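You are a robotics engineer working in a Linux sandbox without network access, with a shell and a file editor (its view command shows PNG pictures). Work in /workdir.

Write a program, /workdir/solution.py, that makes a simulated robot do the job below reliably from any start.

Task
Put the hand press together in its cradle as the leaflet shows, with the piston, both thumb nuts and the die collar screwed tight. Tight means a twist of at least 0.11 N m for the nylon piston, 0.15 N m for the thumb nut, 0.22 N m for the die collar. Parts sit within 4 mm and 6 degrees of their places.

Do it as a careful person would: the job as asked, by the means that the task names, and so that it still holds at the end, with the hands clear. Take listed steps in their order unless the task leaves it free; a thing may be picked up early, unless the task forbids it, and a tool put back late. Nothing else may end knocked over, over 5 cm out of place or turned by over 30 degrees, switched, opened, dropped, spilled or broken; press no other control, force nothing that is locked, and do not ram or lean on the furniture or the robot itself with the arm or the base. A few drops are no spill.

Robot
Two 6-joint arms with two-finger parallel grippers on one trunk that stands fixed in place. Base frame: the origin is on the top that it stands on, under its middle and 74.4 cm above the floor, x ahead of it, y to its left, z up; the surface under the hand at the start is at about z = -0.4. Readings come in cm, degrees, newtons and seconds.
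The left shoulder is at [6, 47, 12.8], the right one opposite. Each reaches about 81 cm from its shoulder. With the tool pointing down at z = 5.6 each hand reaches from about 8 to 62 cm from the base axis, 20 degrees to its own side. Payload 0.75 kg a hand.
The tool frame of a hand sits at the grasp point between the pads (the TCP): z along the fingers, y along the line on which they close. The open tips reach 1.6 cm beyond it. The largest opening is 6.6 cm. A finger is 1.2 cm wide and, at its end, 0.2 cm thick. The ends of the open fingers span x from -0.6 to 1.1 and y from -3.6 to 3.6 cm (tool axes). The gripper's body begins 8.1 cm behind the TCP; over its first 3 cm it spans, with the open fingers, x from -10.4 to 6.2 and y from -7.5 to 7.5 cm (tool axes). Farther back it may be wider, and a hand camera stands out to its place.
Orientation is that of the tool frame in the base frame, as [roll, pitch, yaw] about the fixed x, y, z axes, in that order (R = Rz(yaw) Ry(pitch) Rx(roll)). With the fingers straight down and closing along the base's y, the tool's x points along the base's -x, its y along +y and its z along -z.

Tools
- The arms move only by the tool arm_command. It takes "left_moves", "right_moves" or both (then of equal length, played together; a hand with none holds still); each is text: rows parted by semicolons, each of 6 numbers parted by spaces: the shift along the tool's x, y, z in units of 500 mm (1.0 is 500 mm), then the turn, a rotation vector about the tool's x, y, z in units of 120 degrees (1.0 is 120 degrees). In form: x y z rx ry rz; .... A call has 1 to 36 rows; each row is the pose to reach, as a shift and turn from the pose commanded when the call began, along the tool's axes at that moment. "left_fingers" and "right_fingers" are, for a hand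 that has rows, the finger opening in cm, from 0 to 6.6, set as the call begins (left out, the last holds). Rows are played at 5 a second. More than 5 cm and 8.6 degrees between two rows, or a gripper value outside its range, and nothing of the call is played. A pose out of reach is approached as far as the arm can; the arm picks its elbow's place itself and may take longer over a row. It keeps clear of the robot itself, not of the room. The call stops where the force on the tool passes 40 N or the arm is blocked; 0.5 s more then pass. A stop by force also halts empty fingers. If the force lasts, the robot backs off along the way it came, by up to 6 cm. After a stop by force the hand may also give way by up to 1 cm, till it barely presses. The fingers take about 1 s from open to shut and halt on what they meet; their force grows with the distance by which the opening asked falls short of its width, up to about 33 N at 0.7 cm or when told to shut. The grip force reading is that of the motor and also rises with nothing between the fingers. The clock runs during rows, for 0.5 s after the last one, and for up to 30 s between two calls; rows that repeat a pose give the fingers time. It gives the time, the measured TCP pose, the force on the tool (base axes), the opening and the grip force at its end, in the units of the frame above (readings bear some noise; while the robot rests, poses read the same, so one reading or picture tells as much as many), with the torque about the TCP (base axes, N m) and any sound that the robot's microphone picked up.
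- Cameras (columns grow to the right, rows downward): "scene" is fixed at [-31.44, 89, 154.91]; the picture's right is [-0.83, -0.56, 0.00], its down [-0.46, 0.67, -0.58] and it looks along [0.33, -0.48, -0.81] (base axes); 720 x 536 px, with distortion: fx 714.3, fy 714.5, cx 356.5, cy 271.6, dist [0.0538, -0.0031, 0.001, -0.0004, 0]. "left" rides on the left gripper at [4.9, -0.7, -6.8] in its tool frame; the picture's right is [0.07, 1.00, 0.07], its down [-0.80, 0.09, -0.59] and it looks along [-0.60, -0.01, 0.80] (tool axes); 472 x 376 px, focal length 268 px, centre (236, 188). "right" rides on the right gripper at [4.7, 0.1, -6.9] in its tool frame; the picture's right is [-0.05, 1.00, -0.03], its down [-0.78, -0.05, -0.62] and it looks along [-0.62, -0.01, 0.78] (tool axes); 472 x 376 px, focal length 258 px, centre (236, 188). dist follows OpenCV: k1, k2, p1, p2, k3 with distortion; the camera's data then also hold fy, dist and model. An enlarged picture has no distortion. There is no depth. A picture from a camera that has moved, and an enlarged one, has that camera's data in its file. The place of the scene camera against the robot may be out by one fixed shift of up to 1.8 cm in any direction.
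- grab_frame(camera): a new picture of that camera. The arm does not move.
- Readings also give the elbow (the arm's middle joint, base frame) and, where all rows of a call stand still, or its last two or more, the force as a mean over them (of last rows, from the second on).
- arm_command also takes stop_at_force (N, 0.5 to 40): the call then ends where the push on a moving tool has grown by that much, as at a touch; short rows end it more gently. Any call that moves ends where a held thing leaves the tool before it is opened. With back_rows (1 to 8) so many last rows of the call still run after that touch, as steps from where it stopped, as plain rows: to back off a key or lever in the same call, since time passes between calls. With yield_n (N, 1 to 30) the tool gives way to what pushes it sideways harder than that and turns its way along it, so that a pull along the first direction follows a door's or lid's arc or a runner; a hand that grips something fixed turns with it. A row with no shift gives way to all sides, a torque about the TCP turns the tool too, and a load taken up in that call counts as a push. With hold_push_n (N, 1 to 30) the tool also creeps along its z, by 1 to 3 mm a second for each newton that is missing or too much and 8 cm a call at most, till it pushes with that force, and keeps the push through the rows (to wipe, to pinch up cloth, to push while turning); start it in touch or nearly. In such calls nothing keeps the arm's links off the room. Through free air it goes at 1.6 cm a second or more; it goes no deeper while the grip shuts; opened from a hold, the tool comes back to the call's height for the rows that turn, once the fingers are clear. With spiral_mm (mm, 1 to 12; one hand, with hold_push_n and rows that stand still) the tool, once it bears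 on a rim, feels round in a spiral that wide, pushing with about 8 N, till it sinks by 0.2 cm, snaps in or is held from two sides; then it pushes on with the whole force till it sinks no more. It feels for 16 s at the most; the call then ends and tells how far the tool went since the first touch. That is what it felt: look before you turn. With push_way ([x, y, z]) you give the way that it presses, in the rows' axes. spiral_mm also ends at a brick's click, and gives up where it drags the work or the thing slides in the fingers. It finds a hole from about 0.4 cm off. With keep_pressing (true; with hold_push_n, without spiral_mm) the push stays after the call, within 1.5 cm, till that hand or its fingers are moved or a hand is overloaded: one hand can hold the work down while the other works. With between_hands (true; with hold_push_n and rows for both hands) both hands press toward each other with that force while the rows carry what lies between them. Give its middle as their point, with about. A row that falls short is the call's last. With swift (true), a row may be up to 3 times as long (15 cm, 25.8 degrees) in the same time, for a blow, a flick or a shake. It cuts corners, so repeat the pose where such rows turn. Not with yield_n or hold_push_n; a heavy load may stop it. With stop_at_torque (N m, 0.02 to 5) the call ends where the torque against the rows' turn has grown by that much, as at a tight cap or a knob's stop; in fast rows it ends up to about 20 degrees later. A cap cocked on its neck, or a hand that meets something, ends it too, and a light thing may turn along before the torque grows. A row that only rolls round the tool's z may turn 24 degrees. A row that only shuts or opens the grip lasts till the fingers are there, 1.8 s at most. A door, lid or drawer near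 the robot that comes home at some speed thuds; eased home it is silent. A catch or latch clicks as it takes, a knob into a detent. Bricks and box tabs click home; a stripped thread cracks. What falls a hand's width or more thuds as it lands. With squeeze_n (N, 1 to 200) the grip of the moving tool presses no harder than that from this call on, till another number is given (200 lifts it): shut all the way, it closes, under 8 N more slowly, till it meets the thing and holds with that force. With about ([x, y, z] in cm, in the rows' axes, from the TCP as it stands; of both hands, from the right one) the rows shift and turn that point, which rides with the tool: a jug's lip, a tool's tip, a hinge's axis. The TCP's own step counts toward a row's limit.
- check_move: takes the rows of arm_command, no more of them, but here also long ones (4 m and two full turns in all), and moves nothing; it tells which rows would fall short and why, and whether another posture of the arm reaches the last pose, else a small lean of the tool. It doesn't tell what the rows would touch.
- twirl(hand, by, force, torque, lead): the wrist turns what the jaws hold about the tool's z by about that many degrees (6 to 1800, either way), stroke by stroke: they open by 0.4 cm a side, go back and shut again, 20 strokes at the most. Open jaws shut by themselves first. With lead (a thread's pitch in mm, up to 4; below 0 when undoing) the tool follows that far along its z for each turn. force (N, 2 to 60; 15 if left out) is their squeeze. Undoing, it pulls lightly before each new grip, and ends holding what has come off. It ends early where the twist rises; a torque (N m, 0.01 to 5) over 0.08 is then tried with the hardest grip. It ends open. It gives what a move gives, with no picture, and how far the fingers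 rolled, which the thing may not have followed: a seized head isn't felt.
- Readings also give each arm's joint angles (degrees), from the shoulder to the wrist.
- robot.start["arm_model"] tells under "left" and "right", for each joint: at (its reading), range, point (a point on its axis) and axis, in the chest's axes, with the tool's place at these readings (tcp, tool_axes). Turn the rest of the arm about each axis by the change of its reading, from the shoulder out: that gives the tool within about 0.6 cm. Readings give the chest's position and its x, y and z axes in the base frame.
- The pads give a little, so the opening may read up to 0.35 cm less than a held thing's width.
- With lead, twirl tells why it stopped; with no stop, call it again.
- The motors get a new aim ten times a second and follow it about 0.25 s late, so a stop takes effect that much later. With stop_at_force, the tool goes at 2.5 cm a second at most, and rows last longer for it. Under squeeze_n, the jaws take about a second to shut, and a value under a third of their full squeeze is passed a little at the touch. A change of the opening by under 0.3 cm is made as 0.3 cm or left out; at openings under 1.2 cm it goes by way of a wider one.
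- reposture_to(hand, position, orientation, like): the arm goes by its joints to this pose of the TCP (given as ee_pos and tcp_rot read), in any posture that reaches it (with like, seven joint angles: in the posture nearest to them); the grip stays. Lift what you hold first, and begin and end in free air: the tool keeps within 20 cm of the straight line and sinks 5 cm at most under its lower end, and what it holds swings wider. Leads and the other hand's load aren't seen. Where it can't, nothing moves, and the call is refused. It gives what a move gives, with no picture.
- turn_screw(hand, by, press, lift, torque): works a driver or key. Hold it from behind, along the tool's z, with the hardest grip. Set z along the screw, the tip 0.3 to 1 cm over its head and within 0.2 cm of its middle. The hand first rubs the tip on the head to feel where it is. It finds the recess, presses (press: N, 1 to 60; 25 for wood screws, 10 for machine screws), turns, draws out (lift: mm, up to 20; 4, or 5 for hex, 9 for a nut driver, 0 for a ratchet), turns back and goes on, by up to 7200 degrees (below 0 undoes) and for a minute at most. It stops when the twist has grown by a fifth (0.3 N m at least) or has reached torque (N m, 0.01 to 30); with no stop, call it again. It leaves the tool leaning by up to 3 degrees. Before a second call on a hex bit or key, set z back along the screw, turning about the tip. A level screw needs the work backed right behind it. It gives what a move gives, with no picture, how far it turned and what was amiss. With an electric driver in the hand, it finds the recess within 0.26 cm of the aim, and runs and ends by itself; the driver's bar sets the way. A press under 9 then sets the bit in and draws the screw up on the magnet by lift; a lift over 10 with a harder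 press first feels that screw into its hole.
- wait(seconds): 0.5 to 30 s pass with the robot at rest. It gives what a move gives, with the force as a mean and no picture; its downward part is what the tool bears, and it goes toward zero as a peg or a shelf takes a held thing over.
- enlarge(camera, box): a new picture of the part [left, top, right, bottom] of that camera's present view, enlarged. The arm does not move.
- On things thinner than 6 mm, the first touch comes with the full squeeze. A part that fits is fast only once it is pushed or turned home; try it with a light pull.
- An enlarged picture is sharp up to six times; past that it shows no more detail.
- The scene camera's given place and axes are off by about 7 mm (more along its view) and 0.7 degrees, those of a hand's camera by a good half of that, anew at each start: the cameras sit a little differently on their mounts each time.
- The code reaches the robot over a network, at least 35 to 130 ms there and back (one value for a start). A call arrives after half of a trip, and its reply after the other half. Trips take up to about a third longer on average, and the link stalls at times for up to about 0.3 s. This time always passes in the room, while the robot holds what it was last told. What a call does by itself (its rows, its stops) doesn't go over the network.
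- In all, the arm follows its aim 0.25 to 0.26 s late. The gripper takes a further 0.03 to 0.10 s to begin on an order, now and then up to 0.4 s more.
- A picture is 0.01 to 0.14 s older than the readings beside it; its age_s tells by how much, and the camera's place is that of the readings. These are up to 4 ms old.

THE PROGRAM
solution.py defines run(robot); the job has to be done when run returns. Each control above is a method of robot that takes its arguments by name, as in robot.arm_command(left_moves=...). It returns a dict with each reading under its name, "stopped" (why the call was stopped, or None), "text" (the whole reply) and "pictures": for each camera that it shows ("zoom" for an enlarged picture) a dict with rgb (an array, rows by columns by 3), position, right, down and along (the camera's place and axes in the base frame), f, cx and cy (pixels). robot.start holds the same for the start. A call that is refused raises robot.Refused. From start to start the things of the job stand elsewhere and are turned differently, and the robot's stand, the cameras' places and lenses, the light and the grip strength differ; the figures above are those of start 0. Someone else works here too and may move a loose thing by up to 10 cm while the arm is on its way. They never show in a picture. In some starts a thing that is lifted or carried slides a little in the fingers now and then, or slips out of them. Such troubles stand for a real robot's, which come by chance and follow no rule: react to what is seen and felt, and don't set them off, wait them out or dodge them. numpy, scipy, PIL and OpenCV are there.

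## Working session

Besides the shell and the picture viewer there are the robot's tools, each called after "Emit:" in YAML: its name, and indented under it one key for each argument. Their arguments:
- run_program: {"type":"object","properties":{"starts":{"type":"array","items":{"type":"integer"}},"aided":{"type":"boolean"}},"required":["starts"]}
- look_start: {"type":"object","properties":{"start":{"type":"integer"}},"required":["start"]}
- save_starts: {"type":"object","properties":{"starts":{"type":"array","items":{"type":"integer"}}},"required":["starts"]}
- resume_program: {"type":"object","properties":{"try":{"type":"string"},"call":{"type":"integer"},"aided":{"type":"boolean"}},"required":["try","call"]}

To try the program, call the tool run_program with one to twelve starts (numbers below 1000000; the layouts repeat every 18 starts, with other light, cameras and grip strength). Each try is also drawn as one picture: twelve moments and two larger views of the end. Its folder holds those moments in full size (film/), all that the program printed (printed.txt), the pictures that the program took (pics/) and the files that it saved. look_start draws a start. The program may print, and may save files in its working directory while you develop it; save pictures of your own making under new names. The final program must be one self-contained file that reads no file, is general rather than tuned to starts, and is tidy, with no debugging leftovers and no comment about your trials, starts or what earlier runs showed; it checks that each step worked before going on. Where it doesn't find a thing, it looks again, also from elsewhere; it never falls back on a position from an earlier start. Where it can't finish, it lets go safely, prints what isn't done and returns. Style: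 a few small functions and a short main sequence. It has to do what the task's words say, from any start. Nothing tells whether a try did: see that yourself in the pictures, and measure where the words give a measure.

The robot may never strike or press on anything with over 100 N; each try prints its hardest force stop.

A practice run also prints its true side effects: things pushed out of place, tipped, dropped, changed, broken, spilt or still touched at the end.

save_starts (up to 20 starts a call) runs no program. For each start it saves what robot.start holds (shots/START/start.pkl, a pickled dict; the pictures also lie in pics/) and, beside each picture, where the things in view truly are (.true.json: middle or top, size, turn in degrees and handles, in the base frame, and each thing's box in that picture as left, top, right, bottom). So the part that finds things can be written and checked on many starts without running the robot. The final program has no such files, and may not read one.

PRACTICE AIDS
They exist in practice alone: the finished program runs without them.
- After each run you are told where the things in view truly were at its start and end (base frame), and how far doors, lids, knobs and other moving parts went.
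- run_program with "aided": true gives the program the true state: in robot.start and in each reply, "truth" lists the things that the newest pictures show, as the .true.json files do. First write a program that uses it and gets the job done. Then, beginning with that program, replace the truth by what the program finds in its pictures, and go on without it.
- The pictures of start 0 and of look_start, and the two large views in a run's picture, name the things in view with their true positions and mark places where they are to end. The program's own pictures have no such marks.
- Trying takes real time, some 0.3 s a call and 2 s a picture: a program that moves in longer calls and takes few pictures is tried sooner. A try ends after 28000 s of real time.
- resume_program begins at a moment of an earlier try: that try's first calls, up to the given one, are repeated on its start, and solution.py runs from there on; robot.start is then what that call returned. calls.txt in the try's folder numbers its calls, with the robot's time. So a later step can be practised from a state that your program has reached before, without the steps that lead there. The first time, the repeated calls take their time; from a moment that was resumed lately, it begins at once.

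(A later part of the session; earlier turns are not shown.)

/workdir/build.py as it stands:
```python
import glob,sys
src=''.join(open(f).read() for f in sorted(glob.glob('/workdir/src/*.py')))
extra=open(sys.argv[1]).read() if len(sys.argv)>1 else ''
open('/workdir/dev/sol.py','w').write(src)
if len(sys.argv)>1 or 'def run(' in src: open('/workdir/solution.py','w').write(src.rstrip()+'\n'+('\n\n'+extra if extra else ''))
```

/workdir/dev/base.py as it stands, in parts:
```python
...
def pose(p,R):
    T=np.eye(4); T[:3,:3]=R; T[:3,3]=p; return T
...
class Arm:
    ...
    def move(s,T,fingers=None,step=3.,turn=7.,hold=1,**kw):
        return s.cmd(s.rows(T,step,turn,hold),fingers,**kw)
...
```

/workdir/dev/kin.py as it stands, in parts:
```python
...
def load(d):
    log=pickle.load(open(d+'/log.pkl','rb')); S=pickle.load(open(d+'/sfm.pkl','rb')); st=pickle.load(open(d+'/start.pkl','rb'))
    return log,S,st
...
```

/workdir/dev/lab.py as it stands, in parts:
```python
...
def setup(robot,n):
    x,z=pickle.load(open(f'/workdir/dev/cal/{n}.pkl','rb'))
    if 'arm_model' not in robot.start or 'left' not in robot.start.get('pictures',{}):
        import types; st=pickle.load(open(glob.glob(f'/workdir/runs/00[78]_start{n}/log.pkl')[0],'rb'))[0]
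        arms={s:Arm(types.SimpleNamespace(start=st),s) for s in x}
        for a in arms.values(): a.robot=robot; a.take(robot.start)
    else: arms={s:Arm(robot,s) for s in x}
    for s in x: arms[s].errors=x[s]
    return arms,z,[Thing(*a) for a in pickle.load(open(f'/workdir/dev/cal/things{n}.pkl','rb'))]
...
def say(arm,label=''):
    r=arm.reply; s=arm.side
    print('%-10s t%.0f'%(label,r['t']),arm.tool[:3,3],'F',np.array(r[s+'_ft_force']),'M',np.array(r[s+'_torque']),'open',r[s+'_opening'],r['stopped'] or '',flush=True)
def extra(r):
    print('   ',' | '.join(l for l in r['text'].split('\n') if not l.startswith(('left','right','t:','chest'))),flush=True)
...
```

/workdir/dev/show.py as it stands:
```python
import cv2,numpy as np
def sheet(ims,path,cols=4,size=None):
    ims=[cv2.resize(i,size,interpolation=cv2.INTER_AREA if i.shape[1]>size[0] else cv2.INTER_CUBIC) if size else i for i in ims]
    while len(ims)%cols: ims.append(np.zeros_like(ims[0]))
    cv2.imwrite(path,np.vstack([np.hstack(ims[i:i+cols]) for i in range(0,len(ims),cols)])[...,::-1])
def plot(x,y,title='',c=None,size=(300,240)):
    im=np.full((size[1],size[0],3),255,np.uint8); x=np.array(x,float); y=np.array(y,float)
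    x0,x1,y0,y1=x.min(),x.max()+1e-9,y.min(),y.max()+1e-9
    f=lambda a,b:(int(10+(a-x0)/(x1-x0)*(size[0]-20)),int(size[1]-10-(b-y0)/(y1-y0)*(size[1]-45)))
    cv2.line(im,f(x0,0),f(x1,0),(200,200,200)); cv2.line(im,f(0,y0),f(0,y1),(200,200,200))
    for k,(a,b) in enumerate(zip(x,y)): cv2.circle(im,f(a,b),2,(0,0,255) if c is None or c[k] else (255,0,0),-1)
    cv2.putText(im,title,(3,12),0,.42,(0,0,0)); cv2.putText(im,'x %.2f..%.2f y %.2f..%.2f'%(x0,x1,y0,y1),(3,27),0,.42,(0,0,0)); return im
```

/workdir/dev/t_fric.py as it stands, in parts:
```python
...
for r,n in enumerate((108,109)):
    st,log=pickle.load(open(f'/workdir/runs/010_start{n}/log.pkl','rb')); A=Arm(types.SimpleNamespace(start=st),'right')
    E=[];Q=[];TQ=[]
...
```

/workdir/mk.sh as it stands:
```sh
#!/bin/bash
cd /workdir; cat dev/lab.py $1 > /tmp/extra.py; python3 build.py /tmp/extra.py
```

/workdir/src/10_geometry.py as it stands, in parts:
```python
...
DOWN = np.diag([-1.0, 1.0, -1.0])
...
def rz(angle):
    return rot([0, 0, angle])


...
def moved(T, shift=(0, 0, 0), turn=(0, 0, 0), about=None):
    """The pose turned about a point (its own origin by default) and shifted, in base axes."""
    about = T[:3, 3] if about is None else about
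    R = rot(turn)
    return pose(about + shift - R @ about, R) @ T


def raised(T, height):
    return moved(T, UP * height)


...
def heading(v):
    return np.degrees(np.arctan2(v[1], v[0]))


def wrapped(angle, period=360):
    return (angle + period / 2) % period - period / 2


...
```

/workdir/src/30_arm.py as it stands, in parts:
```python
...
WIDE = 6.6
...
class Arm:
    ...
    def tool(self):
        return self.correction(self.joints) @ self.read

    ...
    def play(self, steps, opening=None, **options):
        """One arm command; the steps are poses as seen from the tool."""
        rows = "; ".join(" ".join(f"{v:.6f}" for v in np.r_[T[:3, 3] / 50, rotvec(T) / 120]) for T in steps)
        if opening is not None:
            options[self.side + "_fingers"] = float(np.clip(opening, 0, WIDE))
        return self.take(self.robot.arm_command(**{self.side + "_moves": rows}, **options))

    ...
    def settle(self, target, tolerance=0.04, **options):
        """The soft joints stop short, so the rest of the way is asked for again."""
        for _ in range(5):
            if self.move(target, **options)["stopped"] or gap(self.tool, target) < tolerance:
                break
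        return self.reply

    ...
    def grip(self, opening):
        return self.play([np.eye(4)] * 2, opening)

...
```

Emit:
resume_program:
  try: "runs/009_start108"
  call: 79

```text
start 108: the program ran to its end; ended at 307 s after 83 calls; force stops 0; side effects: none; picture: runs/012_start108/film.png
truly, at the start (base frame, cm): pale press bar middle [28.2, 40.1, 3.0], turned 90.0 degrees; brass barrel middle [44.0, -22.4, 3.2], turned -86.0 degrees; dark press bar middle [37.1, 38.8, 2.3], turned -90.0 degrees; steel die middle [24.0, -32.3, 1.1], turned -36.0 degrees; nylon piston middle [38.6, -38.0, 1.7], turned 60.0 degrees; thumb nut middle [32.4, -30.2, 1.1], turned 130.0 degrees; thumb nut middle [26.9, -25.8, 1.1], turned -135.0 degrees; die collar middle [29.5, -43.7, 1.2], turned -104.0 degrees; press cradle middle [28.6, -1.7, 4.1], turned -90.0 degrees; ribbed bar board middle [32.0, 39.4, 0.7], turned -97.0 degrees; brass parts board middle [34.2, -33.4, 0.7], turned -80.0 degrees; hand press leaflet middle [62.0, -9.2, 12.9], turned -95.0 degrees
truly, at the end (base frame, cm): pale press bar middle [28.6, -1.7, 5.0], turned 90.0 degrees; brass barrel middle [43.9, -22.3, 3.2], turned -92.0 degrees; dark press bar middle [37.1, 38.8, 2.3], turned -90.0 degrees; steel die middle [24.0, -32.3, 1.1], turned -36.0 degrees; nylon piston middle [28.6, -1.7, 8.6], turned -47.0 degrees; thumb nut middle [32.4, -30.2, 1.1], turned 130.0 degrees; thumb nut middle [26.9, -25.8, 1.1], turned -135.0 degrees; die collar middle [29.5, -43.7, 1.2], turned -104.0 degrees; press cradle middle [28.6, -1.7, 4.1], turned -90.0 degrees; ribbed bar board middle [32.0, 39.4, 0.7], turned -97.0 degrees; hand press leaflet middle [62.0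, -9.2, 12.9], turned -95.0 degrees; brass parts board middle [34.2, -33.4, 0.7], turned -80.0 degrees
ton [-0.03  0.11 -0.02  0.62  1.11 -0.51] 0.60 tilt 96.3
at         t105 [ 39.31 -36.29   2.15] F [ 1.8  0.6 -0.2] M [ 0.09 -0.17  0.05] open 3.6 
shut       t106 [ 39.19 -36.25   2.16] F [-1.  -0.4  1.1] M [ 0.07 -0.17  0.04] open 2.06 
piston in hand [-3.1   0.37  4.03] axis [38.86 -2.95] change [ 0.15  0.13 -0.02] 0.44
upright in hand [-2.99  0.33  3.89] axis [39.02 -2.71] change [ 0.11 -0.03 -0.13] 0.40
over       t123 [ 21.44 -19.18   5.64] F [-4.9 -3.8 -1. ] M [ 0.07 -0.12 -0.08] open 2.04 
down       t125 [ 21.71 -18.94   4.82] F [2.2 2.2 1.7] M [-0.08 -0.06  0.04] open 2.04 stopped in row 7 (right hand): the force on the tool changed by as much as was asked; the commanded pose now lies on the row's line, as far along as the tool got
[-0.28 -0.19  0.31 -0.06  0.36 -0.48]
stands [-0.04 -0.14 -0.36 -0.19 -0.12 -0.25] 0.58 tilt 0.2
at         t139 [ 21.34 -18.94   5.23] F [-0.2  1.   2.1] M [-0.12  0.12 -0.04] open 3.6 
shut       t140 [ 21.32 -18.94   5.19] F [1.2 1.2 3.6] M [-0.15  0.08  0.  ] open 2.02 
piston in hand [ 0.05 -0.    5.66] axis [-0.14 -0.16] change [-0.02  0.01  0.04] 0.55
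over in hand [0.07 0.   5.65] axis [-0.22 -0.19] change [ 0.02  0.01 -0.01] 0.55
bar [ 0.07  0.07 -0.13 -0.04  0.04 -0.21] 0.8892272871795167
over in hand [ 0.1  -0.04  5.71] axis [-0.32 -0.15] change [ 0.03 -0.04  0.06] 0.55
bar [-0.04 -0.01 -0.02 -0.2   0.01 -0.01] 0.760827258584172
over in hand [ 0.08 -0.01  5.68] axis [-0.34 -0.17] change [-0.02  0.03 -0.03] 0.56
bar [ 0.03  0.01 -0.02 -0.07 -0.04  0.03] 0.8247527927137928
ready      t168 [28.56 -1.68 12.38] F [ 3.3  7.3 -1.2] M [ 0.19 -0.05 -0.01] open 2.02 
[-0.02 -0.03  0.46 -0.21 -0.07 -0.13]
down       t171 [28.57 -1.65 11.  ] F [4.3 7.5 2.9] M [-0.46  0.01 -0.01] open 2.02 
[ 0.01  0.06 -0.92  0.38 -0.19 -0.16]
    fingers rolled: 164.0 | strokes: 4
twirl      t235 [28.83 -1.68 10.49] F [3.2 6.3 1.1] M [-0.11  0.13  0.03] open 6.59 
[  0.24   0.21  -1.42   0.96   1.24 -89.88]
    fingers rolled: 61.0 | strokes: 3 | stopped: the arm has no room for the strokes
twirl      t265 [28.51 -1.86 10.35] F [0.6 0.4 0.7] M [-0.04  0.1   0.03] open 2.04 the arm has no room for the strokes
[ -0.13  -0.02  -1.57  -0.08   1.27 -97.87]
    fingers rolled: 205.0 | strokes: 5 | stopped: the arm has no room for the strokes
twirl      t305 [28.54 -1.85 10.55] F [ 0.8  2.  -0.4] M [-0.17 -0.03  0.  ] open 2.04 the arm has no room for the strokes
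[ -0.16  -0.05  -1.36  -0.59   1.45 -86.16]
[ 0.01 -0.02 -1.04  0.1  -0.3   0.13]
```

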